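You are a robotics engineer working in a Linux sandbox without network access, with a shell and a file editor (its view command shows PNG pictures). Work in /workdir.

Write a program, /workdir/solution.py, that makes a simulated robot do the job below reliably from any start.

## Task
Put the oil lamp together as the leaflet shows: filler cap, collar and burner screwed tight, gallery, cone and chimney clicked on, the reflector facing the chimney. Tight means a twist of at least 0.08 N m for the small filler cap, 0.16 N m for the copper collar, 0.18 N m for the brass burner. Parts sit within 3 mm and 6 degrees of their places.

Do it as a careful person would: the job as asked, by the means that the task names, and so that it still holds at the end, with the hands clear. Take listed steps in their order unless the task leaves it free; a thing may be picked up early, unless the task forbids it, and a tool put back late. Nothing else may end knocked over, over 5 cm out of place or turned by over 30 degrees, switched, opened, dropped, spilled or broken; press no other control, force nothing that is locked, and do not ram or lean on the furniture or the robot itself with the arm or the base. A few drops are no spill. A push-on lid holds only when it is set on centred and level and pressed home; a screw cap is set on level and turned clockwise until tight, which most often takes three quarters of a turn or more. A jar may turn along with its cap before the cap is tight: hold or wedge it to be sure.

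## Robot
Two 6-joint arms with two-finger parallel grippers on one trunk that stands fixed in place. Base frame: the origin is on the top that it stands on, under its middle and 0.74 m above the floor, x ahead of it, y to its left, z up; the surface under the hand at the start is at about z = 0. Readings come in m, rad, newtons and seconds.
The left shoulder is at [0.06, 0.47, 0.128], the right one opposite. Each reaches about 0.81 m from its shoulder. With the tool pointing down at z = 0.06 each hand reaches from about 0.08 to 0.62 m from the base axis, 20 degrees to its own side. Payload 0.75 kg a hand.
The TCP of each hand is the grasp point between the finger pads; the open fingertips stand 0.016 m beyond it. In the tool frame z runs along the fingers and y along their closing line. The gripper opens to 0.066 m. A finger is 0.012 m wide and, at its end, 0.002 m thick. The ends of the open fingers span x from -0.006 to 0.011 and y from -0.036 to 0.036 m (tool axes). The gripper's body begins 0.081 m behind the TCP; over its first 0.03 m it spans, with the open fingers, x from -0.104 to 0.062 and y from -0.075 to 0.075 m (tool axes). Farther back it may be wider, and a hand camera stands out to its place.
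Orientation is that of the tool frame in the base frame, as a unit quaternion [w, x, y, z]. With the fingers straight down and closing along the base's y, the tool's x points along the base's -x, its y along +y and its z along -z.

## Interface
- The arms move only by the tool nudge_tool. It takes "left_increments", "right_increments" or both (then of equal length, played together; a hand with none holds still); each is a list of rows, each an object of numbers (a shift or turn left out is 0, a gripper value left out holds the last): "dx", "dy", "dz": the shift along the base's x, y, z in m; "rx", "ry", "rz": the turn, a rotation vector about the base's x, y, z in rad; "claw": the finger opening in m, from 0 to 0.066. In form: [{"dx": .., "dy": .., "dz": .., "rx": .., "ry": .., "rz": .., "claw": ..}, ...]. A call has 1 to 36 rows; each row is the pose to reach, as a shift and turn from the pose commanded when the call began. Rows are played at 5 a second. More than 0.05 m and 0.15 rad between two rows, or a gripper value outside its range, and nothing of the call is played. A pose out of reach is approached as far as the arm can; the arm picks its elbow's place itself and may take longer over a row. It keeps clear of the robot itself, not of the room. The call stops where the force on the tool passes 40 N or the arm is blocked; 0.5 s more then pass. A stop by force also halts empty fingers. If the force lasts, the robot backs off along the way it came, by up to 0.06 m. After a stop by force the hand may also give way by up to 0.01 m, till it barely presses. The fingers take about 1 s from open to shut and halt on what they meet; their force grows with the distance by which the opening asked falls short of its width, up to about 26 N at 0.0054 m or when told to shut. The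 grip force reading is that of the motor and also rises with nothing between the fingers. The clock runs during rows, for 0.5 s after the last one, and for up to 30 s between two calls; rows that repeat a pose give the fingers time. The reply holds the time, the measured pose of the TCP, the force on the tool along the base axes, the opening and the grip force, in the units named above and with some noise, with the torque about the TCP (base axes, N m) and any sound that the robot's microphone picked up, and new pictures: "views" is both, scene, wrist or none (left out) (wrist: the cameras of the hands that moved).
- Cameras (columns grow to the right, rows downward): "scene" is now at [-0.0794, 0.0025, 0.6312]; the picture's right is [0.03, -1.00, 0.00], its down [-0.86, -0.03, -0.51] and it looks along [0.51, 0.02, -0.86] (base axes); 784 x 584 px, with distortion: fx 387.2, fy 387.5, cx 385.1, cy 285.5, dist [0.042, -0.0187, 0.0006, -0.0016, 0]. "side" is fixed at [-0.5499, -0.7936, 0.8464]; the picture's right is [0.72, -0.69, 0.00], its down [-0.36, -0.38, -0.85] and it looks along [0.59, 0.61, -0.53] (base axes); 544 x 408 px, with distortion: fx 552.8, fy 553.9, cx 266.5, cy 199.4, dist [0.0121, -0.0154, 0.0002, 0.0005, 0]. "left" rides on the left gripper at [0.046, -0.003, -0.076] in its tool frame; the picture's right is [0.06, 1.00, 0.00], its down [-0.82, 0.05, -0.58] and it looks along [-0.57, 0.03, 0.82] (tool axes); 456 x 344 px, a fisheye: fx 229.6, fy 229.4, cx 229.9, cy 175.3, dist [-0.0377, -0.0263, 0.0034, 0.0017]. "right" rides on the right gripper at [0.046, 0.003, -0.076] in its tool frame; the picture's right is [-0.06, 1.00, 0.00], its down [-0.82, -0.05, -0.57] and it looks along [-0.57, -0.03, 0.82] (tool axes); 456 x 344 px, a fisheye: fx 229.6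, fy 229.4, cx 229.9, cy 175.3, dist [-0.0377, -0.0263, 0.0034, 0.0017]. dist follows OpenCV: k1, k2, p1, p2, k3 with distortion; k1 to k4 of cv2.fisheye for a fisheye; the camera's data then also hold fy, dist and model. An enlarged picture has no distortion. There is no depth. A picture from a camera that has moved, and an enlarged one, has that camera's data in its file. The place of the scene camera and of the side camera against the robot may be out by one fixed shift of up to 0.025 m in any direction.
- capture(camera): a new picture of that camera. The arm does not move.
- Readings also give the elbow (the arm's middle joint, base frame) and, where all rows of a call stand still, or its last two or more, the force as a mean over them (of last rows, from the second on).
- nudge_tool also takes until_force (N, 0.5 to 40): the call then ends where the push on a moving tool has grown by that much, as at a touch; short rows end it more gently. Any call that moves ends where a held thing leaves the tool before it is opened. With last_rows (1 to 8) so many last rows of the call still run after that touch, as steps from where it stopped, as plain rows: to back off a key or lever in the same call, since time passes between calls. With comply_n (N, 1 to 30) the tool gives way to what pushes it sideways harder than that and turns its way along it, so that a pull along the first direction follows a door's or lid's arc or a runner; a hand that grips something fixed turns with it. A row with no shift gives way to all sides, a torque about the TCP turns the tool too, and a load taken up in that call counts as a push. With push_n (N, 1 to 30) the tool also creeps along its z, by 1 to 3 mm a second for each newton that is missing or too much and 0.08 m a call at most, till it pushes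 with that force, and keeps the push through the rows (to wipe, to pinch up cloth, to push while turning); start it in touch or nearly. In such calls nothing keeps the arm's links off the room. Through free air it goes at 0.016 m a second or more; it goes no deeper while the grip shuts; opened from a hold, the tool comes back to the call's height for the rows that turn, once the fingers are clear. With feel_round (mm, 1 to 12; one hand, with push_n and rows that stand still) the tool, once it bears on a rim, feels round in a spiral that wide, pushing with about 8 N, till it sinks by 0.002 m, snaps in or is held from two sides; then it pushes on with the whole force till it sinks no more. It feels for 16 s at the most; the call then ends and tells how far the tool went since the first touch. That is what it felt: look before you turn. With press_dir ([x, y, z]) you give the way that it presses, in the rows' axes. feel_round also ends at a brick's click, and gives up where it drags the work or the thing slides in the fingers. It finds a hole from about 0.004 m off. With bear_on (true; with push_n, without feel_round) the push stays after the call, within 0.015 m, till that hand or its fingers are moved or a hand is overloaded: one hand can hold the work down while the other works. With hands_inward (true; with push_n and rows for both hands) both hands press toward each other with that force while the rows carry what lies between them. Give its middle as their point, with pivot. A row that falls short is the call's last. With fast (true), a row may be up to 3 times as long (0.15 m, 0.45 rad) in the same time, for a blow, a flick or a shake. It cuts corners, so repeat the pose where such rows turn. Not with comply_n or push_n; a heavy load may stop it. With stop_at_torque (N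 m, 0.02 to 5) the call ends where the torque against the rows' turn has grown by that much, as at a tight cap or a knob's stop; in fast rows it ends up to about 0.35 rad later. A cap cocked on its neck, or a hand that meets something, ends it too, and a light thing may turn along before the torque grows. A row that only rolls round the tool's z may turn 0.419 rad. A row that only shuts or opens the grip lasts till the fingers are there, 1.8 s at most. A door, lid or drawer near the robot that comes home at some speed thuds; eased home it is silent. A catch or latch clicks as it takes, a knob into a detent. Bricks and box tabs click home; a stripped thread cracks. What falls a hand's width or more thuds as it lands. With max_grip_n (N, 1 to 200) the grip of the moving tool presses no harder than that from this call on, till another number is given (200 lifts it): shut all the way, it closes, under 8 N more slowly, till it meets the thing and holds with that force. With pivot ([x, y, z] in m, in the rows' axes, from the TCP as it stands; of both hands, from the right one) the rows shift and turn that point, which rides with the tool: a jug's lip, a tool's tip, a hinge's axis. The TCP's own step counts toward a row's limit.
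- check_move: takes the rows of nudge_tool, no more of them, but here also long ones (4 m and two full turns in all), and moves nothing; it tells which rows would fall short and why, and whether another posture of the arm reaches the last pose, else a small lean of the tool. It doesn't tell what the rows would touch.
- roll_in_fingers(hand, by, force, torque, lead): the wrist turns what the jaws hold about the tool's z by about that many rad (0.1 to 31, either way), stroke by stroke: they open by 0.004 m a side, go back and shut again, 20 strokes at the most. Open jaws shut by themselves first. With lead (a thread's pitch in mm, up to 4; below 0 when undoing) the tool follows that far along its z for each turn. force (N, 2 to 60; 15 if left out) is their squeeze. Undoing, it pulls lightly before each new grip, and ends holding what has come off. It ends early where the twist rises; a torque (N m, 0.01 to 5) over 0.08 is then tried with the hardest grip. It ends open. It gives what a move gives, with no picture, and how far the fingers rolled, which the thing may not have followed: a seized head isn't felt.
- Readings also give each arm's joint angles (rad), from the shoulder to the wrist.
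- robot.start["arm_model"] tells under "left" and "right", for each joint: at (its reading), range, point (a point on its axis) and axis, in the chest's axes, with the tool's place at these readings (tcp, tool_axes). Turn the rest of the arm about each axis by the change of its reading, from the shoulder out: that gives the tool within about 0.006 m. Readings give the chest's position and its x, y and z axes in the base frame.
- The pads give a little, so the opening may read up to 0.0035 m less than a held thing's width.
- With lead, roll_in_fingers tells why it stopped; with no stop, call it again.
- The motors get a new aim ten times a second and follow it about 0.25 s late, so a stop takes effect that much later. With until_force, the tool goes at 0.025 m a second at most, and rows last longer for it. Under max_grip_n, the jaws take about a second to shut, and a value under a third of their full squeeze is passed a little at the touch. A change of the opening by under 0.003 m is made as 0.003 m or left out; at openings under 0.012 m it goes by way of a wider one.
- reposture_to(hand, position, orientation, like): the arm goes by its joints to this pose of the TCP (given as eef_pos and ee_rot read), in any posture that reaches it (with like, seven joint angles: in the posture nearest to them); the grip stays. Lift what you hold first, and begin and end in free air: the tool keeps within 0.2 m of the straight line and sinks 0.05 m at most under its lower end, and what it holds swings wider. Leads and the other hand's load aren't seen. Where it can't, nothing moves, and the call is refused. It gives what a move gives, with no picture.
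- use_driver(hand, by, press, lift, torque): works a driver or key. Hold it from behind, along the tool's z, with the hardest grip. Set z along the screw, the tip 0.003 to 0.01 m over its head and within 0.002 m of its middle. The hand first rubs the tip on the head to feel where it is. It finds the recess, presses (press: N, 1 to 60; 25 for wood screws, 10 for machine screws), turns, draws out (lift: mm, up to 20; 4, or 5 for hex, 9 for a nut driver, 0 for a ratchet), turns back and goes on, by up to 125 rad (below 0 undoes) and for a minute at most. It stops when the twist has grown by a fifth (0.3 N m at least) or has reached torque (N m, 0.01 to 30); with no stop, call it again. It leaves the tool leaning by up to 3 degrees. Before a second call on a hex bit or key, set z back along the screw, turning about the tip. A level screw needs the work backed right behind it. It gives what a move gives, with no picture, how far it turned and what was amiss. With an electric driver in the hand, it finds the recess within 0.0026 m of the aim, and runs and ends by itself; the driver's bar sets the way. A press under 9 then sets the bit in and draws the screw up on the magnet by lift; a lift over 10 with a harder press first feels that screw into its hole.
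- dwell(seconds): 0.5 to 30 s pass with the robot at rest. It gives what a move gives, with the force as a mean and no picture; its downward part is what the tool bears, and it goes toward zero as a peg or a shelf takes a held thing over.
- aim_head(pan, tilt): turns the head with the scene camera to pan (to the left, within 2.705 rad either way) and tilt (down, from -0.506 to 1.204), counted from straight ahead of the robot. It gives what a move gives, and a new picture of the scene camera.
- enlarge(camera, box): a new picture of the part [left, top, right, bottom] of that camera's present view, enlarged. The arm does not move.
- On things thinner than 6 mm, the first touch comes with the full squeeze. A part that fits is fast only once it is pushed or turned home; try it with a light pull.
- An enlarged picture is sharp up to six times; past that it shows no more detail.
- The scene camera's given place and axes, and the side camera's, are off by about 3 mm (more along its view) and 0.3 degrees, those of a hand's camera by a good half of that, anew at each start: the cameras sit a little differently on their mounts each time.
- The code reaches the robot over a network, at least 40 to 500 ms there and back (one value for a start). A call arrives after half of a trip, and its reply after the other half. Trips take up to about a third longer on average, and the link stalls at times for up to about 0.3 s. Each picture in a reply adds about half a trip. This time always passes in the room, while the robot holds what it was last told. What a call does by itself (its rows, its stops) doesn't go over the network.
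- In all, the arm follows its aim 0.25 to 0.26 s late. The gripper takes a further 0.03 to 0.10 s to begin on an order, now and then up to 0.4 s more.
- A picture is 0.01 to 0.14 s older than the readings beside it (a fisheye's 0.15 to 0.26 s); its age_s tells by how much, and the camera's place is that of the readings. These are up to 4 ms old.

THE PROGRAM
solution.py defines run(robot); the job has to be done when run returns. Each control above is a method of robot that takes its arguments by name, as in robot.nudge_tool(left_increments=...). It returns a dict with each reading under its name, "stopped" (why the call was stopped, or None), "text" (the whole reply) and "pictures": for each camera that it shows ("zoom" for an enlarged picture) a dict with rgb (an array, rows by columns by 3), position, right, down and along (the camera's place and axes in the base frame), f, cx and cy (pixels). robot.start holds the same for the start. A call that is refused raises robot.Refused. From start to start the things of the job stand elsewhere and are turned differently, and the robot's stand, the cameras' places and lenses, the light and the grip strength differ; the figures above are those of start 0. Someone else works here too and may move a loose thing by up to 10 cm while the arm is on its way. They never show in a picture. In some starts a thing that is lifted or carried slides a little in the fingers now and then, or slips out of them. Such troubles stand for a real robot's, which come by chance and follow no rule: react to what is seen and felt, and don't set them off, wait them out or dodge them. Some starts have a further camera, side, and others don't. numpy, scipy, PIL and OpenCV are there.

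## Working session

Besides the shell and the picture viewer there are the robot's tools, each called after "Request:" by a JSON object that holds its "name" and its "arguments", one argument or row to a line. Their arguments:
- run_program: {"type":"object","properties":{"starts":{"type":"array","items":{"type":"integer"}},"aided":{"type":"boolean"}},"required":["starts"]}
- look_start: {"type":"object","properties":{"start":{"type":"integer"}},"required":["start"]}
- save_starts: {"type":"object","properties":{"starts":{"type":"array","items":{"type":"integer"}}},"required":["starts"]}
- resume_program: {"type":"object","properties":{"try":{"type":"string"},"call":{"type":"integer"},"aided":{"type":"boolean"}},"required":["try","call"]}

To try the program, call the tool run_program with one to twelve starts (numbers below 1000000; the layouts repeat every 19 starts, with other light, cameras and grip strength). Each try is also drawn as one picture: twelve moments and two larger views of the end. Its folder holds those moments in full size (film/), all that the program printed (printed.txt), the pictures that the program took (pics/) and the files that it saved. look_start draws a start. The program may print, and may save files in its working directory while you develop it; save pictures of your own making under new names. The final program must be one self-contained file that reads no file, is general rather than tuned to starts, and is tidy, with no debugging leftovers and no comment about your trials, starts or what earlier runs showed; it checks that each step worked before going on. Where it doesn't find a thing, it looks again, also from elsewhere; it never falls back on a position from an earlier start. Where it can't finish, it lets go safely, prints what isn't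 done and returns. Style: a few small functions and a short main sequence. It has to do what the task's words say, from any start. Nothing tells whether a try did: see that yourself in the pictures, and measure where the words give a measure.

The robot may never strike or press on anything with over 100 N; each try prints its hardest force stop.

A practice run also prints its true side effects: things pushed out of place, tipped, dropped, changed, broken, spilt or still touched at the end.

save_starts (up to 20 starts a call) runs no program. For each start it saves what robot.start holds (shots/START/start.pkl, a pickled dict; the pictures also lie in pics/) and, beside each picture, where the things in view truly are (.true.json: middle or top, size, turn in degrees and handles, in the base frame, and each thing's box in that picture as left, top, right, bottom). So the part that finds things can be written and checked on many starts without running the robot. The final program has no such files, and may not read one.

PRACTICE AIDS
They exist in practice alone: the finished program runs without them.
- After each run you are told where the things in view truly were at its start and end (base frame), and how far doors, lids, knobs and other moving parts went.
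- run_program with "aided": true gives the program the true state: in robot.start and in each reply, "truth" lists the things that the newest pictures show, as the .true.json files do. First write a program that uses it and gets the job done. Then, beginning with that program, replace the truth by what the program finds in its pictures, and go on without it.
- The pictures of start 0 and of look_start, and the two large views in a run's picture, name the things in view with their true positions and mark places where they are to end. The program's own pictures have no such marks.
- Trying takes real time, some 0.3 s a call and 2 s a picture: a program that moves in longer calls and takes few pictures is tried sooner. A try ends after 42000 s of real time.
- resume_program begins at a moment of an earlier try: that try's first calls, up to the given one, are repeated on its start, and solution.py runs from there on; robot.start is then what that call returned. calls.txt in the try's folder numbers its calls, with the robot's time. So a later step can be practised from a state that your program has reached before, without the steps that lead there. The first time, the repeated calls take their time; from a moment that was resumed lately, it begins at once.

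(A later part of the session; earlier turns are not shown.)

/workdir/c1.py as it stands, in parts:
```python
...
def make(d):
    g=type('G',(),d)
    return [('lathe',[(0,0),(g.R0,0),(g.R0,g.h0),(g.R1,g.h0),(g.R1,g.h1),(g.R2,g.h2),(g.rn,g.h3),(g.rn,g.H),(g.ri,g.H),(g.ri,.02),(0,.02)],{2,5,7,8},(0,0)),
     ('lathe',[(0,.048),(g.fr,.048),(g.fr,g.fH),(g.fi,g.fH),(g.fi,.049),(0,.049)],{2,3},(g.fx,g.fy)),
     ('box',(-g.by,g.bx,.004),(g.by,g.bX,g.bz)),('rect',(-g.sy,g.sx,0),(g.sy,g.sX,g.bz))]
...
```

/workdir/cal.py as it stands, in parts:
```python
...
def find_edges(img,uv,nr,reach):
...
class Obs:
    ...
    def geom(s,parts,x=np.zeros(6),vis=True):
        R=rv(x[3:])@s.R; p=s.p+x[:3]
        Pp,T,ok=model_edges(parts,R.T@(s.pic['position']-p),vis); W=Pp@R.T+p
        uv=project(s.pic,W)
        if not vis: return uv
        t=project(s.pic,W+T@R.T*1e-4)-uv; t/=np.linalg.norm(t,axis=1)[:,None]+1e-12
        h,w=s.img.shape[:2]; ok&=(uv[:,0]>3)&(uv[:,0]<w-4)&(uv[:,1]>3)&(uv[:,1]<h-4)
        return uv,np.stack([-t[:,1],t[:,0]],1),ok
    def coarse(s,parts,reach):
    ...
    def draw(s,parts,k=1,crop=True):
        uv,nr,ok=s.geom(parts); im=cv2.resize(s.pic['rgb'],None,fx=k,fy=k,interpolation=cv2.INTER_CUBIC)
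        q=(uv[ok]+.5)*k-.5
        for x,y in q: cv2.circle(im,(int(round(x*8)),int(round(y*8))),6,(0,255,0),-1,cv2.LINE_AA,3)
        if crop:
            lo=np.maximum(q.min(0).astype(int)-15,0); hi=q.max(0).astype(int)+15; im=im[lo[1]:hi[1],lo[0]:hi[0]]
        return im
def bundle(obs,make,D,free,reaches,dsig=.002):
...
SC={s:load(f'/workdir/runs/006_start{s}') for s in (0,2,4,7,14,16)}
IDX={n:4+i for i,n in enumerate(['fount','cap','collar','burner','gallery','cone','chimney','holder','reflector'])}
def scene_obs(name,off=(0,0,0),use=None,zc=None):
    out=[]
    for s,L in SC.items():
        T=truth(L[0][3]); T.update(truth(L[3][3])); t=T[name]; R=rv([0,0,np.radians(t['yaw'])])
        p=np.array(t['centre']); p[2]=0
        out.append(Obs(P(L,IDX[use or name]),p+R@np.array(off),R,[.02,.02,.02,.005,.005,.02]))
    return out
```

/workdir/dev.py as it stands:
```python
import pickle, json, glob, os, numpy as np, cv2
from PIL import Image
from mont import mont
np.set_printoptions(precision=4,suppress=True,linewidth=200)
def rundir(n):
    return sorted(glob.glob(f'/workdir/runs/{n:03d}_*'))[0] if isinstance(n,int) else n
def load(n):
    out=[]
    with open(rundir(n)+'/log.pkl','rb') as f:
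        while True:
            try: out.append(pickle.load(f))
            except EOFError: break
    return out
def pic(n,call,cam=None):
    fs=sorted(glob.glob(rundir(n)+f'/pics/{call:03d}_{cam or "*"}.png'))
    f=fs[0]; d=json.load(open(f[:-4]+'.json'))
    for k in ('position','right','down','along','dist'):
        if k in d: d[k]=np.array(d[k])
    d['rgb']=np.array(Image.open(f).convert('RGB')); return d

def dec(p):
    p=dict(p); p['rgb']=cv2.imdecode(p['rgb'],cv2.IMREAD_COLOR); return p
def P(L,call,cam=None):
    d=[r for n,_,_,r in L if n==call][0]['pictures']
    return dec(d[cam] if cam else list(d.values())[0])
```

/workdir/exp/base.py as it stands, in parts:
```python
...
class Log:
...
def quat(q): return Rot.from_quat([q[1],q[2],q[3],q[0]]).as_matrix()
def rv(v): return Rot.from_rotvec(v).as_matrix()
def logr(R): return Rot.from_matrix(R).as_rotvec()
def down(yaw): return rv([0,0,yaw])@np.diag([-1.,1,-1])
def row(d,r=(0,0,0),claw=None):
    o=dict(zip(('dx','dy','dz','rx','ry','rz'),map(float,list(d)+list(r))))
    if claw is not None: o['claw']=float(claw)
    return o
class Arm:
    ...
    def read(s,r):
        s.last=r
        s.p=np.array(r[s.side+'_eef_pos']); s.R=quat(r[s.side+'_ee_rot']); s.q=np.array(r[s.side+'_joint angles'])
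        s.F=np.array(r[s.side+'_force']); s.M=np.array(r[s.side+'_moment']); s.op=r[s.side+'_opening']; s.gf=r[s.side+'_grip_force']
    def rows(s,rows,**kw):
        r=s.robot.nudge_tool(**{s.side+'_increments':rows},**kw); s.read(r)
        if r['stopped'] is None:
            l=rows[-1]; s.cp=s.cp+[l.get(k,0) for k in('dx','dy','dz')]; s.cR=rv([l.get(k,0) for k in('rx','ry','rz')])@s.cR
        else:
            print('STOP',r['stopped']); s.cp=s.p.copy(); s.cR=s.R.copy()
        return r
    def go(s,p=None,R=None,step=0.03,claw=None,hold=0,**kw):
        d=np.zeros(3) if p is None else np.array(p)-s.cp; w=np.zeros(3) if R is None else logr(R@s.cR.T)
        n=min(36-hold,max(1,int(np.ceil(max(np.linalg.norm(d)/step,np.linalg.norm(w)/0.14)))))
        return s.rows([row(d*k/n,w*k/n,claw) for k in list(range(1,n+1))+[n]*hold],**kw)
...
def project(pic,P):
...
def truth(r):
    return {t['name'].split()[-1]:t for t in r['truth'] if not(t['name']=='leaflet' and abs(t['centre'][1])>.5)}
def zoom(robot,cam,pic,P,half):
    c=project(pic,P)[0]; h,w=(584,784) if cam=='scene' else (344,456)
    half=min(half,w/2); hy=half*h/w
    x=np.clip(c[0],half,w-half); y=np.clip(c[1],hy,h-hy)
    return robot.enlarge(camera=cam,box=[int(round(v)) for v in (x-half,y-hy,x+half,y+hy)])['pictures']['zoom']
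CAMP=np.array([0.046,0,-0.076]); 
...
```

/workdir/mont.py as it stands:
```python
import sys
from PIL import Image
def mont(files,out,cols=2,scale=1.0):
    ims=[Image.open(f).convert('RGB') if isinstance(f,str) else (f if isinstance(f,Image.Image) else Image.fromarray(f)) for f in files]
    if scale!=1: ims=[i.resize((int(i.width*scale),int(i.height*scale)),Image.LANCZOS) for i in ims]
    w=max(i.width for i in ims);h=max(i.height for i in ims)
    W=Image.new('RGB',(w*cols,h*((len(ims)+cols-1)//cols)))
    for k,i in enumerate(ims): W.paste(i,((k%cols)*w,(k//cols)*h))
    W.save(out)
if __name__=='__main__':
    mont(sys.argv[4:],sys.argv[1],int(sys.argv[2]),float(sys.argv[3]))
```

View /workdir/v/a.png

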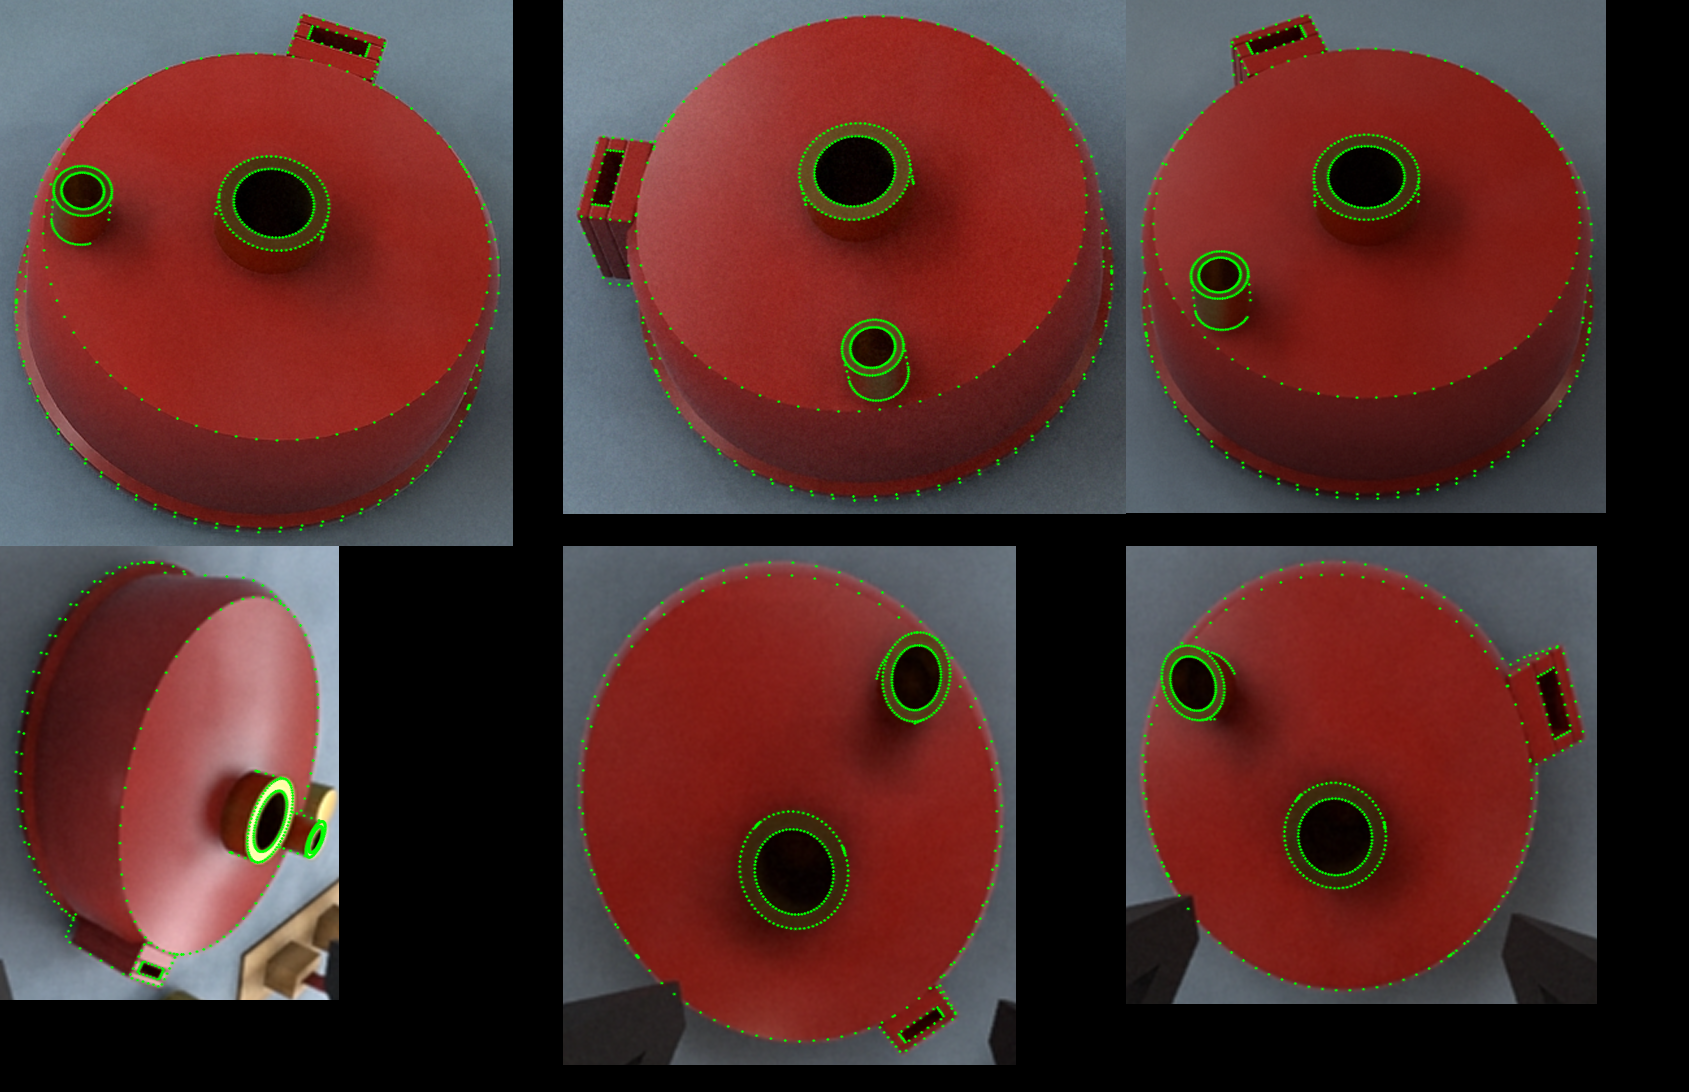

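```bash
cd /workdir; cat > exp/kin.py <<'E'
L1,L2,L3,BEND=0.30594,0.3,0.1998,0.1974
LIM=np.array([[-3.054,3.054],[-1.815,1.2217],[0.035,3.1067],[-3.054,3.054],[-1.8326,2.199],[-3.054,3.054]])
def rz(a):
    c,s=np.cos(a),np.sin(a); return np.array([[c,-s,0],[s,c,0],[0,0,1.]])
def ry(a):
    c,s=np.cos(a),np.sin(a); return np.array([[c,0,s],[0,1.,0],[-s,0,c]])
def fk(sg,q,full=False):
    B=np.array([0.06,0.47*sg,0.128]); R0=rz(-sg*q[0]); E=B+L1*(R0@ry(q[1]+BEND))[:,2]
    R2=R0@ry(q[1]+q[2]); W=E+L2*R2[:,2]; R4=R2@rz(-sg*q[3]); R=R4@ry(q[4])@rz(-sg*q[5])
    if full: return W+L3*R[:,2],R,np.array([B,B,E,W,W,W]),np.array([[0,0,-sg],R0[:,1],R0[:,1],-sg*R2[:,2],R4[:,1],-sg*R[:,2]])
    return W+L3*R[:,2],R
def ik(sg,p,R):
    d=p-L3*R[:,2]-[0.06,0.47*sg,0.128]; D=np.linalg.norm(d)
    if D>L1+L2-0.002: return None
    az=np.arctan2(d[1],d[0]); pit=np.arctan2(np.hypot(d[0],d[1]),d[2])
    a=pit-np.arccos((L1**2+D**2-L2**2)/(2*L1*D)); b=pit+np.arccos((L2**2+D**2-L1**2)/(2*L2*D))
    M=(rz(az)@ry(b)).T@R; q5=np.arccos(np.clip(M[2,2],-1,1)); q4=np.arctan2(M[1,2],M[0,2]); q6=np.arctan2(M[2,1],-M[2,0])
    q=np.array([-sg*az,a-BEND,b-a+BEND,-sg*q4,q5,-sg*q6])
    return q if ((q>LIM[:,0]+.05)&(q<LIM[:,1]-.05)).all() else None
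def q6(q): return np.array(q)[[0,1,3,4,5,6]]
def goq(A,q,hold=1,**kw):
    sg=1 if A.side=='left' else -1
    q0=ik(sg,A.cp,A.cR); q0=q6(A.q) if q0 is None else q0
    n=2
    while True:
        Ps=[fk(sg,q0+(q-q0)*k/n) for k in range(n+1)]
        if max(max(np.linalg.norm(a[0]-b[0])/.04,np.linalg.norm(logr(a[1]@b[1].T))/.14) for a,b in zip(Ps,Ps[1:]))<1: break
        n+=1
    Ps=Ps[1:]+[Ps[-1]]*hold
    while Ps:
        ch,Ps=Ps[:20],Ps[20:]
        r=A.rows([row(p-A.cp,logr(R@A.cR.T)) for p,R in ch],**(kw if not Ps else {}))
    return r
E
cat > exp/e4.py <<'E'
def run(robot):
    robot=Log(robot); T=truth(robot.start); rs=np.random.RandomState(1)
    A=Arm(robot,'right'); L=Arm(robot,'left')
    A.go([0.26,-0.52,0.29]); L.go([0.26,0.52,0.29])
    r=robot.capture(camera='scene'); sc=r['pictures']['scene']; F=np.array(T['fount']['centre'])
    zoom(robot,'scene',sc,F,.2*sc['f'])
    for X,sg in ((A,-1),(L,1)):
        k=0
        while k<22:
            p=np.array([rs.uniform(.14,.36),sg*rs.uniform(-.03,.3),rs.uniform(.14,.3) if sg<0 else rs.uniform(.235,.32)])
            R=rv(rs.normal(size=3)*[.4,.4,0])@down(rs.uniform(-3.1,3.1))
            q=ik(sg,p,R)
            if q is None or abs(q[3])>1.2 or q[4]<.5 or R[2,2]>-.6 or abs(q[5])>2.6: continue
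            d=R.T@(F-p)-CAMP; 
            if not(abs(d[1]/d[2])<.45 and -.35<d[0]/d[2]<.1 and .15<np.linalg.norm(d)<.45): continue
            r=goq(X,q,hold=2,views='wrist'); k+=1
            zoom(robot,X.side,r['pictures'][X.side],F,min(170,229*(0.1/np.linalg.norm(d)+.13)))
        goq(X,ik(sg,np.array([0.26,sg*.52,.29]),down(0)))
E
cat exp/base.py exp/kin.py exp/e4.py > solution.py
python3 - <<'E'
from dev import *
exec(open('exp/base.py').read()); exec(open('exp/kin.py').read())
for n,name,kw,r in load(5)[10::6]:
    if 'left_eef_pos' in r:
        for s,sg in (('left',1),('right',-1)):
            q=q6(r[s+'_joint angles']); p,R=fk(sg,q); Rm=quat(r[s+'_ee_rot'])
            qq=ik(sg,np.array(r[s+'_eef_pos']),Rm)
            print(s,((p-r[s+'_eef_pos'])*1000).round(1),np.degrees(logr(R@Rm.T)).round(2),None if qq is None else (qq-q).round(3))
E
```

```text
left [ 0.4 -0.3  0.1] [ 0.03  0.01 -0.03] [-0.001 -0.002  0.002  0.001 -0.001 -0.   ]
right [-0.8  0.7  0.2] [0.09 0.04 0.12] [-0.002 -0.001  0.002  0.     0.    -0.   ]
left [ 0.4 -0.2  0.1] [ 0.03  0.01 -0.03] [-0.001 -0.002  0.002  0.001 -0.001  0.   ]
right [0.1 0.7 0.1] [-0.02 -0.01 -0.03] [-0.    -0.002  0.004 -0.002 -0.002  0.002]
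left [ 0.4 -0.2  0.1] [ 0.03  0.01 -0.03] [-0.001 -0.002  0.002  0.001 -0.001  0.   ]
right [ 0.1  0.6 -0.4] [ 0.07  0.   -0.01] [ 0.    -0.002  0.003 -0.     0.001 -0.   ]
left [ 0.4 -0.5 -0.6] [0.01 0.02 0.1 ] [ 0.001 -0.002  0.001 -0.     0.001 -0.001]
right [-0.   0.3  0.5] [0.06 0.05 0.13] [-0.    -0.001  0.002 -0.001 -0.002  0.002]
```

Request:
{"name": "run_program", "arguments": {
  "starts": [3,6,11],
  "aided": true
}}

```text
start 3: the program ran to its end; ended at 264 s after 110 calls; force stops 0; side effects: none; picture: runs/007_start3/film.png
truly, at the start (base frame, m): lamp fount middle [0.236, -0.032, 0.033], turned -129.0 degrees; lamp wick middle [0.3, 0.214, 0.056], turned -90.0 degrees; tin reflector middle [0.293, 0.14, 0.097], turned -90.0 degrees; small filler cap middle [0.185, 0.182, 0.01], turned 163.0 degrees; copper collar middle [0.204, 0.243, 0.013], turned -18.0 degrees; brass burner middle [-0.001, -0.124, 0.017], turned 149.0 degrees; pronged gallery middle [0.27, -0.252, 0.007], turned -78.0 degrees; flame cone middle [0.083, -0.249, 0.016], turned 136.0 degrees; glass chimney middle [0.38, -0.249, 0.031], turned -34.0 degrees; wick holder middle [0.3, 0.168, 0.023], turned -90.0 degrees; leaflet middle [0.568, -0.128, 0.133], turned -100.0 degrees
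truly, at the end (base frame, m): lamp fount middle [0.236, -0.032, 0.033], turned -129.0 degrees; lamp wick middle [0.3, 0.214, 0.056], turned -90.0 degrees; tin reflector middle [0.293, 0.14, 0.097], turned -90.0 degrees; small filler cap middle [0.185, 0.182, 0.01], turned 163.0 degrees; copper collar middle [0.204, 0.243, 0.013], turned -18.0 degrees; brass burner middle [-0.001, -0.124, 0.017], turned 149.0 degrees; pronged gallery middle [0.27, -0.252, 0.007], turned -78.0 degrees; flame cone middle [0.083, -0.249, 0.016], turned 136.0 degrees; glass chimney middle [0.38, -0.249, 0.031], turned -34.0 degrees; wick holder middle [0.3, 0.168, 0.023], turned -90.0 degrees

start 6: the program ran to its end; ended at 216 s after 107 calls; force stops 0; side effects: none; picture: runs/007_start6/film.png
truly, at the start (base frame, m): lamp fount middle [0.233, 0.065, 0.033], turned 15.0 degrees; lamp wick middle [0.346, 0.35, 0.056], turned -96.0 degrees; tin reflector middle [0.332, 0.277, 0.097], turned -96.0 degrees; small filler cap middle [0.084, 0.061, 0.01], turned -68.0 degrees; copper collar middle [0.08, 0.236, 0.013], turned 4.0 degrees; brass burner middle [0.12, -0.168, 0.017], turned -132.0 degrees; pronged gallery middle [0.223, -0.139, 0.007], turned -116.0 degrees; flame cone middle [0.312, -0.082, 0.016], turned 87.0 degrees; glass chimney middle [0.33, -0.318, 0.034], turned -85.0 degrees; leaflet middle [0.514, -0.014, 0.133], turned -82.0 degrees; wick holder middle [0.341, 0.304, 0.023], turned -96.0 degrees
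truly, at the end (base frame, m): lamp fount middle [0.233, 0.065, 0.033], turned 15.0 degrees; lamp wick middle [0.346, 0.35, 0.056], turned -96.0 degrees; tin reflector middle [0.332, 0.277, 0.097], turned -96.0 degrees; small filler cap middle [0.084, 0.061, 0.01], turned -68.0 degrees; copper collar middle [0.08, 0.236, 0.013], turned 4.0 degrees; brass burner middle [0.12, -0.168, 0.017], turned -132.0 degrees; pronged gallery middle [0.223, -0.139, 0.007], turned -116.0 degrees; flame cone middle [0.312, -0.082, 0.016], turned 87.0 degrees; glass chimney middle [0.33, -0.318, 0.034], turned -85.0 degrees; wick holder middle [0.341, 0.304, 0.023], turned -96.0 degrees; leaflet middle [0.48, -0.781, 0.133], turned 0.0 degrees

start 11: the program ran to its end; ended at 262 s after 107 calls; force stops 0; side effects: none; picture: runs/007_start11/film.png
truly, at the start (base frame, m): lamp fount middle [0.26, -0.036, 0.033], turned -40.0 degrees; lamp wick middle [0.281, 0.294, 0.056], turned -90.0 degrees; tin reflector middle [0.274, 0.22, 0.097], turned -90.0 degrees; small filler cap middle [0.129, 0.054, 0.01], turned -78.0 degrees; copper collar middle [0.181, 0.237, 0.013], turned 47.0 degrees; brass burner middle [0.249, -0.224, 0.017], turned 128.0 degrees; pronged gallery middle [0.126, -0.332, 0.007], turned -157.0 degrees; flame cone middle [0.113, -0.089, 0.016], turned 127.0 degrees; glass chimney middle [0.408, -0.323, 0.031], turned -92.0 degrees; leaflet middle [0.565, 0.062, 0.133], turned -71.0 degrees; wick holder middle [0.281, 0.248, 0.023], turned -90.0 degrees
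truly, at the end (base frame, m): lamp fount middle [0.26, -0.036, 0.033], turned -40.0 degrees; lamp wick middle [0.281, 0.294, 0.056], turned -90.0 degrees; tin reflector middle [0.274, 0.22, 0.097], turned -90.0 degrees; small filler cap middle [0.129, 0.054, 0.01], turned -78.0 degrees; copper collar middle [0.181, 0.237, 0.013], turned 47.0 degrees; brass burner middle [0.249, -0.224, 0.017], turned 128.0 degrees; pronged gallery middle [0.126, -0.332, 0.007], turned -157.0 degrees; flame cone middle [0.113, -0.089, 0.016], turned 127.0 degrees; glass chimney middle [0.408, -0.323, 0.031], turned -92.0 degrees; wick holder middle [0.281, 0.248, 0.023], turned -90.0 degrees
```

```bash
cd /workdir; cat > c2.py <<'E'
from cal import *
import c1, io, contextlib
exec(open('exp/kin.py').read())
D=dict(c1.D,h0=.0028,R1=.06665,h1=.03834,R2=.06252,h2=.04694,rn=.01505,ri=.01096,fx=-.05043,fy=-.01414,fr=.00802,fi=.00586,fH=.06397,bX=.07834,by=.01288,bz=.04567,sx=.06998,sX=.07533,sy=.00881)
M=c1.make(D); out={}; allobs=[]
for s in (3,6,11):
    L=load(f'/workdir/runs/007_start{s}'); t=truth(L[0][3])['fount']; R=rv([0,0,np.radians(t['yaw'])]); p=np.array(t['centre'])*[1,1,0]+R@[0,-.0047,0]
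    rec=[]
    for i,(n,name,kw,r) in enumerate(L):
        if name!='enlarge': continue
        cam=kw['camera']; o=Obs(dec(r['pictures']['zoom']),p,R,[.03]*3+([.1]*3 if cam!='scene' else [.005,.005,.02]))
        prev=[x for x in rec if x['cam']==cam and x['inl']>.7]
        o.coarse(M,90)
        with contextlib.redirect_stdout(io.StringIO()): bundle([o],c1.make,D,[],[14,12,10,8,6,5,4,3,3])
        uv,nr,ok=o.geom(M); off,st=find_edges(o.img,uv[ok],nr[ok],3); inl=np.mean((abs(off)<1)&(st>.06))
        rr=L[i-1][3]
        rec.append(dict(cam=cam,p=o.p,R=o.R,inl=inl,r={k:v for k,v in rr.items() if k not in('pictures','truth','text')},pic={k:v for k,v in o.pic.items() if k!='rgb'},n=ok.sum(),o=len(allobs))); allobs.append(o)
    out[s]=(p,R,rec); print(s,np.round([x['inl'] for x in rec],2))
pickle.dump(out,open('c2.pkl','wb'))
good=[allobs[x['o']] for s in out for x in out[s][2] if x['inl']>.8 and x['cam']!='scene'][::3]
D=bundle(good,c1.make,D,[k for k in D if k not in("rn","h3","bx","H")],[3,3,3])
E
time python3 c2.py
```

```text
3 [0.87 0.89 0.83 0.83 0.84 0.85 0.37 0.92 0.92 0.92 0.91 0.86 0.9  0.88 0.82 0.83 0.82 0.83 0.92 0.83 0.85 0.86 0.84 0.71 0.72 0.73 0.82 0.82 0.76 0.75 0.87 0.75 0.8  0.79 0.83 0.75 0.72 0.58 0.63
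 0.77 0.77 0.87 0.65 0.77 0.88]
6 [0.88 0.93 0.95 0.92 0.96 0.93 0.77 0.9  0.92 0.92 0.91 0.93 0.81 0.96 0.77 0.85 0.94 0.94 0.8  0.89 0.85 0.75 0.91 0.81 0.71 0.54 0.78 0.82 0.94 0.88 0.83 0.49 0.43 0.41 0.8  0.78 0.81 0.87 0.55
 0.77 0.84 0.82 0.8  0.72 0.89]
11 [0.87 0.81 0.77 0.85 0.8  0.85 0.87 0.94 0.95 0.79 0.68 0.87 0.92 0.77 0.93 0.5  0.75 0.83 0.82 0.79 0.71 0.81 0.77 0.82 0.82 0.81 0.72 0.77 0.79 0.75 0.77 0.91 0.79 0.81 0.84 0.88 0.77 0.68 0.77
 0.8  0.67 0.75 0.87 0.76 0.7 ]
R0=69.77(0.07) h0=1.22(0.14) R1=66.99(0.07) h1=36.32(0.20) R2=62.89(0.06) h2=46.57(0.06) ri=10.78(0.02) fx=-50.71(0.05) fy=-14.15(0.03) fr=7.97(0.02) fi=5.69(0.02) fH=63.88(0.05) bX=78.64(0.08) by=12.96(0.04) bz=45.16(0.09) sx=70.47(0.08) sX=75.71(0.09) sy=8.79(0.04)
inl [0.91 0.91 0.94 0.92 0.82 0.84 0.87 0.82 0.82 0.9  0.91 0.94 0.91 0.97 0.92 0.86 0.8  0.85 0.86 0.89 0.89 0.95 0.93 0.82 0.84 0.84]
real	0m52.836s
user	0m54.506s
sys	0m2.013s
```

```bash
cd /workdir; cat > c3.py <<'E'
from dev import *
from exp.base import *
from scipy.optimize import least_squares
exec(open('exp/kin.py').read())
out=pickle.load(open('c2.pkl','rb'))
def grav(sg,q):
    p,R,O,Ax=fk(sg,q,True); B,E,W=O[0],O[2],O[3]
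    ms=[(1,(B+E)/2,0.8),(2,(E+W)/2,0.9),(4,W+0.09*R[:,2],0.85)]
    t=np.zeros(6)
    for j0,c,m in ms:
        for j in range(6):
            if j<=j0 or j0==4: t[j]+=np.cross(c-O[j],[0,0,-9.81*m])@Ax[j]
    return t
for s,(p0,R0,rec) in out.items():
  for side,sg in (('left',1),('right',-1)):
    data=[]
    for x in rec:
        if x['cam']!=side or x['inl']<.72: continue
        r=x['r']; pr=np.array(r[side+'_eef_pos']); Rr=quat(r[side+'_ee_rot']); q=q6(r[side+'_joint angles'])
        data.append((q,pr,Rr,x['p'],x['R'],grav(sg,q),np.array(r[side+'_mean force'])))
    def res(v,mode,raw=False):
        o=[]
        for q,pr,Rr,pf,Rf,g,F in data:
            dq=v[:6].copy()
            if mode>=1: dq[1:5]+=v[12:16]*g[1:5]
            if mode>=2: dq[3:5]+=v[16:18]*np.tanh(g[3:5]/.05)
            p1,R1=fk(sg,q+dq); pa,Ra=fk(sg,q); pt=pr+p1-pa; Rt=R1@Ra.T@Rr
            if mode>=3: pt=pt+v[18:21]
            pl=Rr.T@(pf-pr); Rl=Rr.T@Rf
            pl=rv(v[9:12])@(pl-CAMP)+CAMP+v[6:9]; Rl=rv(v[9:12])@Rl
            Rw=Rt@Rl; pw=pt+Rt@pl
            c=np.array([0,0,.05]); o.append(np.r_[(pw+Rw@c-p0-c)*1000,np.degrees(logr(Rw@R0.T))*2])
        o=np.array(o)
        return o if raw else np.r_[o.ravel(),v[6:9]/.002,v[9:12]/.004,v[12:18]/.05,v[18:21]/.01]
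    for mode in (0,1,2):
        v=least_squares(res,np.zeros(21),args=(mode,),loss='soft_l1').x; o=res(v,mode,True)
        print(s,side,len(data),mode,'rms',(np.median(abs(o),0)*1.48/[1,1,1,2,2,2]).round(2),'dq',np.degrees(v[:6]).round(2),'cam',(v[6:9]*1000).round(1),np.degrees(v[9:12]).round(2),'flex',np.degrees(v[12:18]).round(2))
E
python3 c3.py
```

```text
3 left 17 0 rms [0.45 0.38 0.46 0.08 0.51 0.09] dq [-0.71  0.02  0.46  1.23 -0.1   2.47] cam [-0.5 -1.  -0.3] [-0.05 -0.19  0.01] flex [0. 0. 0. 0. 0. 0.]
3 left 17 1 rms [0.61 0.6  0.41 0.09 0.49 0.07] dq [-0.67  0.07  0.53  1.18 -0.2   2.5 ] cam [-0.5 -1.2 -1.1] [-0.07 -0.2   0.01] flex [-0.    0.01 -0.31 -0.15  0.    0.  ]
3 left 17 2 rms [0.61 0.6  0.4  0.09 0.49 0.07] dq [-0.68  0.07  0.55  1.18 -0.2   2.5 ] cam [-0.5 -1.2 -1.1] [-0.07 -0.2   0.01] flex [-0.    0.   -0.32 -0.11  0.   -0.01]
3 right 21 0 rms [0.58 0.53 0.71 0.19 0.26 0.11] dq [-0.71  0.15  0.02  0.33  1.1   2.33] cam [-0.6 -1.2  3.7] [-0.08 -0.07  0.01] flex [0. 0. 0. 0. 0. 0.]
3 right 21 1 rms [0.57 0.63 0.64 0.22 0.2  0.09] dq [-0.68  0.21  0.47  0.28  0.99  2.36] cam [-0.7 -1.1  3. ] [-0.08 -0.07  0.01] flex [-0.   -0.09 -0.38 -0.05  0.    0.  ]
3 right 21 2 rms [0.62 0.65 0.65 0.25 0.2  0.09] dq [-0.68  0.22  0.22  0.27  1.01  2.35] cam [-0.7 -1.1  3. ] [-0.08 -0.07  0.01] flex [-0.   -0.03 -0.2  -0.14 -0.06  0.01]
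6 left 16 0 rms [0.95 1.02 0.81 0.32 0.43 0.68] dq [-1.66  0.71 -0.75  0.14  4.05 -2.65] cam [ 0.  -0.9 -2.4] [-0.02 -0.01  0.01] flex [0. 0. 0. 0. 0. 0.]
6 left 16 1 rms [0.62 0.97 0.57 0.39 0.2  0.55] dq [-1.53  1.3  -0.54 -0.04  3.85 -2.69] cam [ 0.3 -1.2 -4.9] [-0.05  0.    0.01] flex [-0.06 -0.04 -0.86 -0.13  0.    0.  ]
6 left 16 2 rms [0.62 0.92 0.54 0.36 0.21 0.56] dq [-1.52  1.29 -0.66 -0.05  3.83 -2.68] cam [ 0.3 -1.2 -4.9] [-0.06  0.01  0.01] flex [-0.05 -0.01 -0.87 -0.39 -0.    0.05]
6 right 22 0 rms [0.75 0.96 0.82 0.48 0.2  0.17] dq [-0.69 -0.21  0.32  2.63 -0.73 -2.32] cam [ 0.2 -1.5 -2.2] [0.24 0.14 0.01] flex [0. 0. 0. 0. 0. 0.]
6 right 22 1 rms [0.51 0.83 0.39 0.34 0.25 0.17] dq [-0.71 -0.74  2.35  2.66 -0.96 -2.35] cam [ 0.1 -1.6 -1.7] [0.22 0.17 0.01] flex [ 0.05 -0.43  0.08  0.35  0.    0.  ]
6 right 22 2 rms [0.56 0.78 0.34 0.31 0.23 0.18] dq [-0.72 -0.78  2.48  2.67 -0.95 -2.35] cam [ 0.1 -1.6 -1.7] [0.22 0.18 0.01] flex [ 0.05 -0.46  0.09  0.57  0.   -0.09]
11 left 18 0 rms [0.46 0.53 0.22 0.2  0.3  0.1 ] dq [-1.05  0.04 -0.12  1.05  1.87 -0.65] cam [ 0.1  1.4 -0.5] [ 0.08 -0.12 -0.01] flex [0. 0. 0. 0. 0. 0.]
11 left 18 1 rms [0.36 0.59 0.25 0.19 0.29 0.09] dq [-1.07 -0.04  0.25  1.07  1.79 -0.67] cam [ 0.   1.2 -0.8] [ 0.05 -0.11 -0.01] flex [ 0.01 -0.06 -0.09 -0.13  0.    0.  ]
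11 left 18 2 rms [0.39 0.62 0.3  0.17 0.28 0.08] dq [-1.08 -0.06  0.38  1.08  1.8  -0.68] cam [ 0.   1.2 -0.7] [ 0.05 -0.12 -0.01] flex [ 0.01 -0.09 -0.04  0.12 -0.01 -0.09]
11 right 19 0 rms [0.71 1.2  0.95 0.29 0.32 0.59] dq [-1.25  0.32  0.02  1.45  1.54 -5.58] cam [-1.3 -0.1  0.2] [ 0.08 -0.12  0.  ] flex [0. 0. 0. 0. 0. 0.]
11 right 19 1 rms [0.78 1.38 0.8  0.3  0.18 0.53] dq [-1.25  0.45  2.23  1.39  1.29 -5.64] cam [-1.3 -0.1 -1.1] [ 0.1  -0.13  0.  ] flex [-0.02 -0.51 -0.79  0.15  0.    0.  ]
11 right 19 2 rms [0.87 1.19 0.77 0.36 0.19 0.54] dq [-1.24  0.5   1.92  1.38  1.35 -5.63] cam [-1.4 -0.1 -1. ] [ 0.09 -0.12  0.  ] flex [-0.02 -0.45 -0.54 -0.19 -0.04  0.08]
```

```bash
cd /workdir; cat > c4.py <<'E'
from cal import *
ims=[]
for n,s,h in (('cap',7,55),('collar',7,65),('burner',14,75),('burner',7,90),('gallery',16,100),('cone',14,60)):
    p=P(SC[s],IDX[n]); im=p['rgb']
    T=truth(SC[s][3][3]); c=project(p,T[n]['centre'])[0].astype(int)
    hs=cv2.GaussianBlur(im,(0,0),6).astype(float); m=(hs[...,0]-hs[...,2]) if n!='cone' else -hs.mean(2)
    w=m[c[1]-90:c[1]+90,c[0]-90:c[0]+90]; ys,xs=np.nonzero(w>(w.max()*.6+w.min()*.4)); c=c-90+[int(xs.mean()),int(ys.mean())]
    cr=im[c[1]-h:c[1]+h,c[0]-h:c[0]+h]; cr=(255*(cr/255.)**.7).astype(np.uint8)
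    ims.append(cv2.resize(cr,(420,420),interpolation=cv2.INTER_CUBIC))
mont(ims,'v/a.png',3)
mont([P(SC[s],IDX['reflector'])['rgb'][:,150:650] for s in (4,16,0)],'v/b.png',3)
E
python3 c4.py
```

```text
(no output)
```

View /workdir/v/a.png

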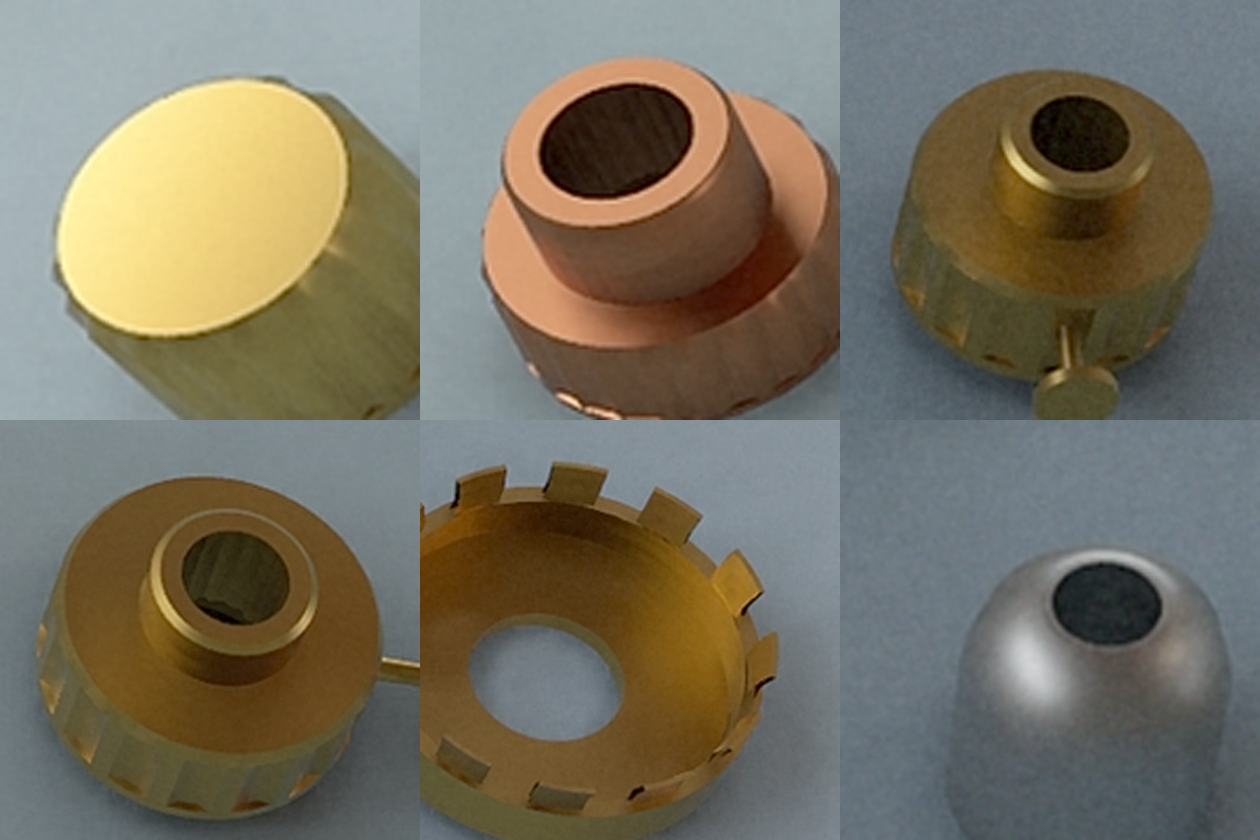

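View /workdir/v/b.png

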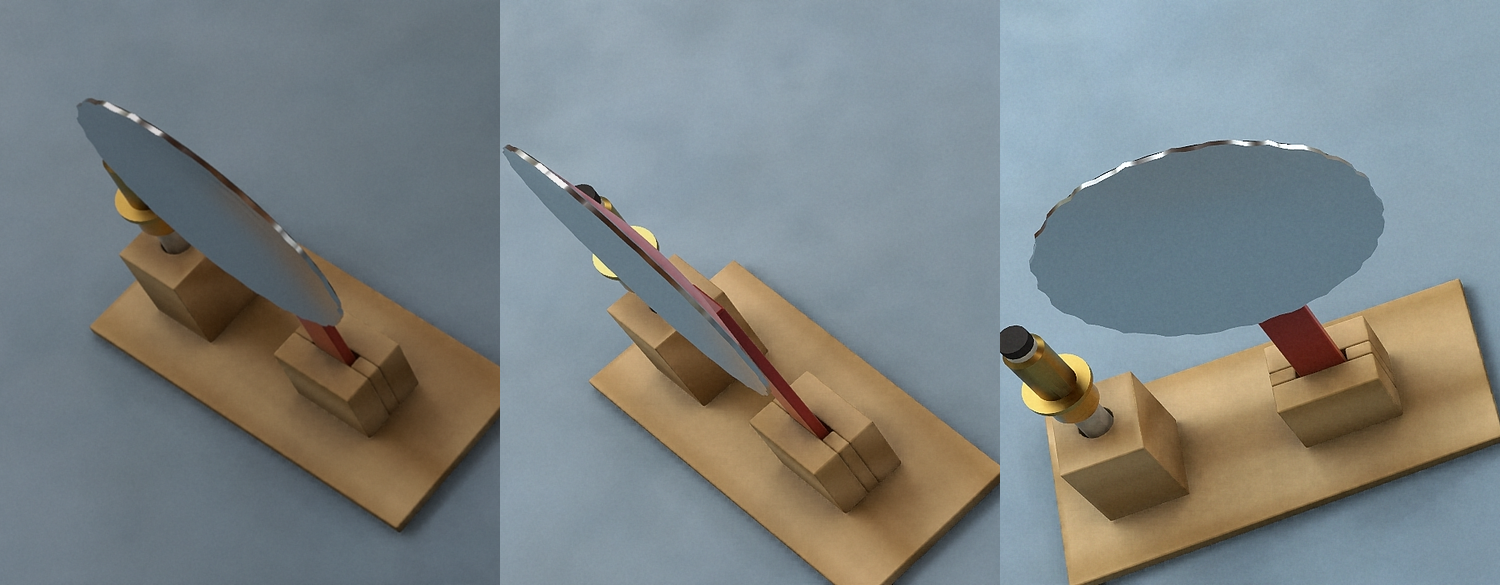

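```bash
cd /workdir; cat > c5.py <<'E'
from cal import *
import sys
G=lambda d:type('G',(),{k:v for k,v in d.items()})
mm=lambda **k:{a:b/1000 for a,b in k.items()}
def cap(d):
    g=G(d); return [('lathe',[(0,0),(g.r0,0),(g.R,g.h0),(g.R,g.h1),(g.rt,g.H),(0,g.H)],{4},(0,0))]
def collar(d):
    g=G(d); return [('lathe',[(0,0),(g.r0,0),(g.R,g.h0),(g.R,g.h1-.001),(g.rs,g.h1),(g.rn,g.h1),(g.rn,g.H-.0008),(g.rt,g.H),(g.ri,g.H),(g.ri,.001),(0,.001)],{4,5,7,8},(0,0))]
def burner(d):
    g=G(d); return [('lathe',[(0,0),(g.r0,0),(g.R,g.h0),(g.R,g.h1-.001),(g.rs,g.h1),(g.rn,g.h1),(g.rn,g.H-.001),(g.rt,g.H),(g.ri,g.H),(g.ri,.001),(0,.001)],{4,5,7,8},(0,0))]
def gallery(d):
    g=G(d); return [('lathe',[(g.ri,.0001),(g.ri+1e-4,0),(g.R,0),(g.R,g.h1),(g.rw,g.h1),(g.rw,g.hf),(g.ri,g.hf),(g.ri,0)],{3,4,6},(0,0))]
def cone(d):
    g=G(d); return [('lathe',[(0,0),(g.R,0),(g.R,g.h1),(g.r2,.025),(g.r3,.029),(g.rt,g.H),(g.ri,g.H),(g.ri,.001),(0,.001)],{6},(0,0))]
S={'cap':(cap,mm(r0=11.5,R=12.5,h0=1.5,h1=19,rt=11.3,H=20.5),['R'],(0,0,0),[(85,[.184,.238])]),
 'collar':(collar,mm(r0=19,R=20,h0=1.5,h1=14,rs=18.5,rn=12.5,rt=12,ri=8,H=26),[],(0,0,0),[(80,[.231,.407])]),
 'burner':(burner,mm(r0=19,R=22,h0=4,h1=23,rs=21,rn=10.5,rt=9.5,ri=7,H=33),[],(-.006,0,0),[(65,[.3015,.118])]),
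 'gallery':(gallery,mm(ri=11,R=29.5,h1=9,rw=26,hf=2),[],(0,0,0),[(31,[.312,.014]),(36,[.312,.014])]),
 'cone':(cone,mm(R=16,h1=19,r2=13.5,r3=9.5,rt=7,ri=6,H=31),[],(0,0,0),[(16,[.121,-.197]),(21,[.121,-.197])])}
if __name__=='__main__':
  ims=[]
  # scene shift from the fount
  import c1
  D=dict(c1.D,h0=.0028,R1=.06665,h1=.03834,R2=.06252,h2=.04694,rn=.01505,ri=.01096,fx=-.05043,fy=-.01414,fr=.00802,fi=.00586,fH=.06397,bX=.07834,by=.01288,bz=.04567,sx=.06998,sX=.07533,sy=.00881)
  fo=scene_obs('fount',(0,-.0045,0))
  for o in fo: o.coarse(c1.make(D),80)
  bundle(fo,c1.make,D,[],[10,8,6,4,3,3]); sh=[o.p-o.p0 for o in fo]; pickle.dump(sh,open('sh.pkl','wb'))
  for n,(mk,D,fix,off,hand) in S.items():
    obs=scene_obs(n,off)
    for o,s in zip(obs,sh): o.p=o.p0=o.p+s; o.sig[:3]=.002; o.coarse(mk(D),14)
    for k,xy in hand:
        o=Obs(pic(5,k),xy+[0],np.eye(3),[.01,.01,.004,.05,.05,.05]); o.coarse(mk(D),110); obs.append(o)
    print(n); bundle(obs,mk,D,[],[8,6,5]); D=bundle(obs,mk,D,[k for k in D if k!='H'],[6,5,4,4,3,3,3],.001)
    for o in [obs[3]]+obs[6:][-1:]+[obs[0]]:
        im=o.draw(mk(D),2); im=o.draw(mk(D),2*330/max(im.shape)); ims.append(im)
  mont(ims,'v/a.png',5)
E
python3 c5.py
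```

```text
inl [0.89 0.26 0.9  0.9  0.9  0.88]
cap

inl [0.45 0.62 0.71 0.56 0.67 0.64 0.22]
r0=11.50(1.00) R=12.48(0.03) h0=0.33(0.09) h1=16.04(0.16) rt=11.09(0.02)
inl [0.84 0.97 0.92 0.97 0.95 0.92 0.77]
collar

inl [0.42 0.54 0.45 0.46 0.34 0.39 0.44]
r0=20.00(0.03) R=19.78(0.03) h0=4.31(0.84) h1=13.26(0.04) rs=19.11(0.03) rn=13.02(0.02) rt=12.24(0.02) ri=8.53(0.01)
inl [0.9  0.89 0.93 0.96 0.96 0.94 0.84]
burner

inl [0.54 0.56 0.54 0.6  0.68 0.61 0.2 ]
r0=18.03(0.16) R=21.80(0.02) h0=4.72(0.09) h1=23.03(0.05) rs=21.21(0.02) rn=10.84(0.02) rt=10.00(0.02) ri=7.15(0.01)
inl [0.76 0.84 0.84 0.88 0.78 0.85 0.38]
gallery

inl [0.42 0.43 0.48 0.46 0.54 0.44 0.35 0.3 ]
ri=11.49(0.02) R=29.64(0.04) h1=8.72(0.05) rw=26.91(0.03) hf=1.61(0.05)
inl [0.8  0.79 0.81 0.8  0.75 0.86 0.77 0.39]
cone

inl [0.46 0.42 0.25 0.48 0.55 0.37 0.12 0.42]
R=16.06(0.04) h1=19.48(0.18) r2=14.38(0.03) r3=10.26(0.09) rt=6.43(0.01) ri=6.44(0.02)
inl [0.9  0.82 0.67 0.89 0.92 0.89 0.17 0.66]
```

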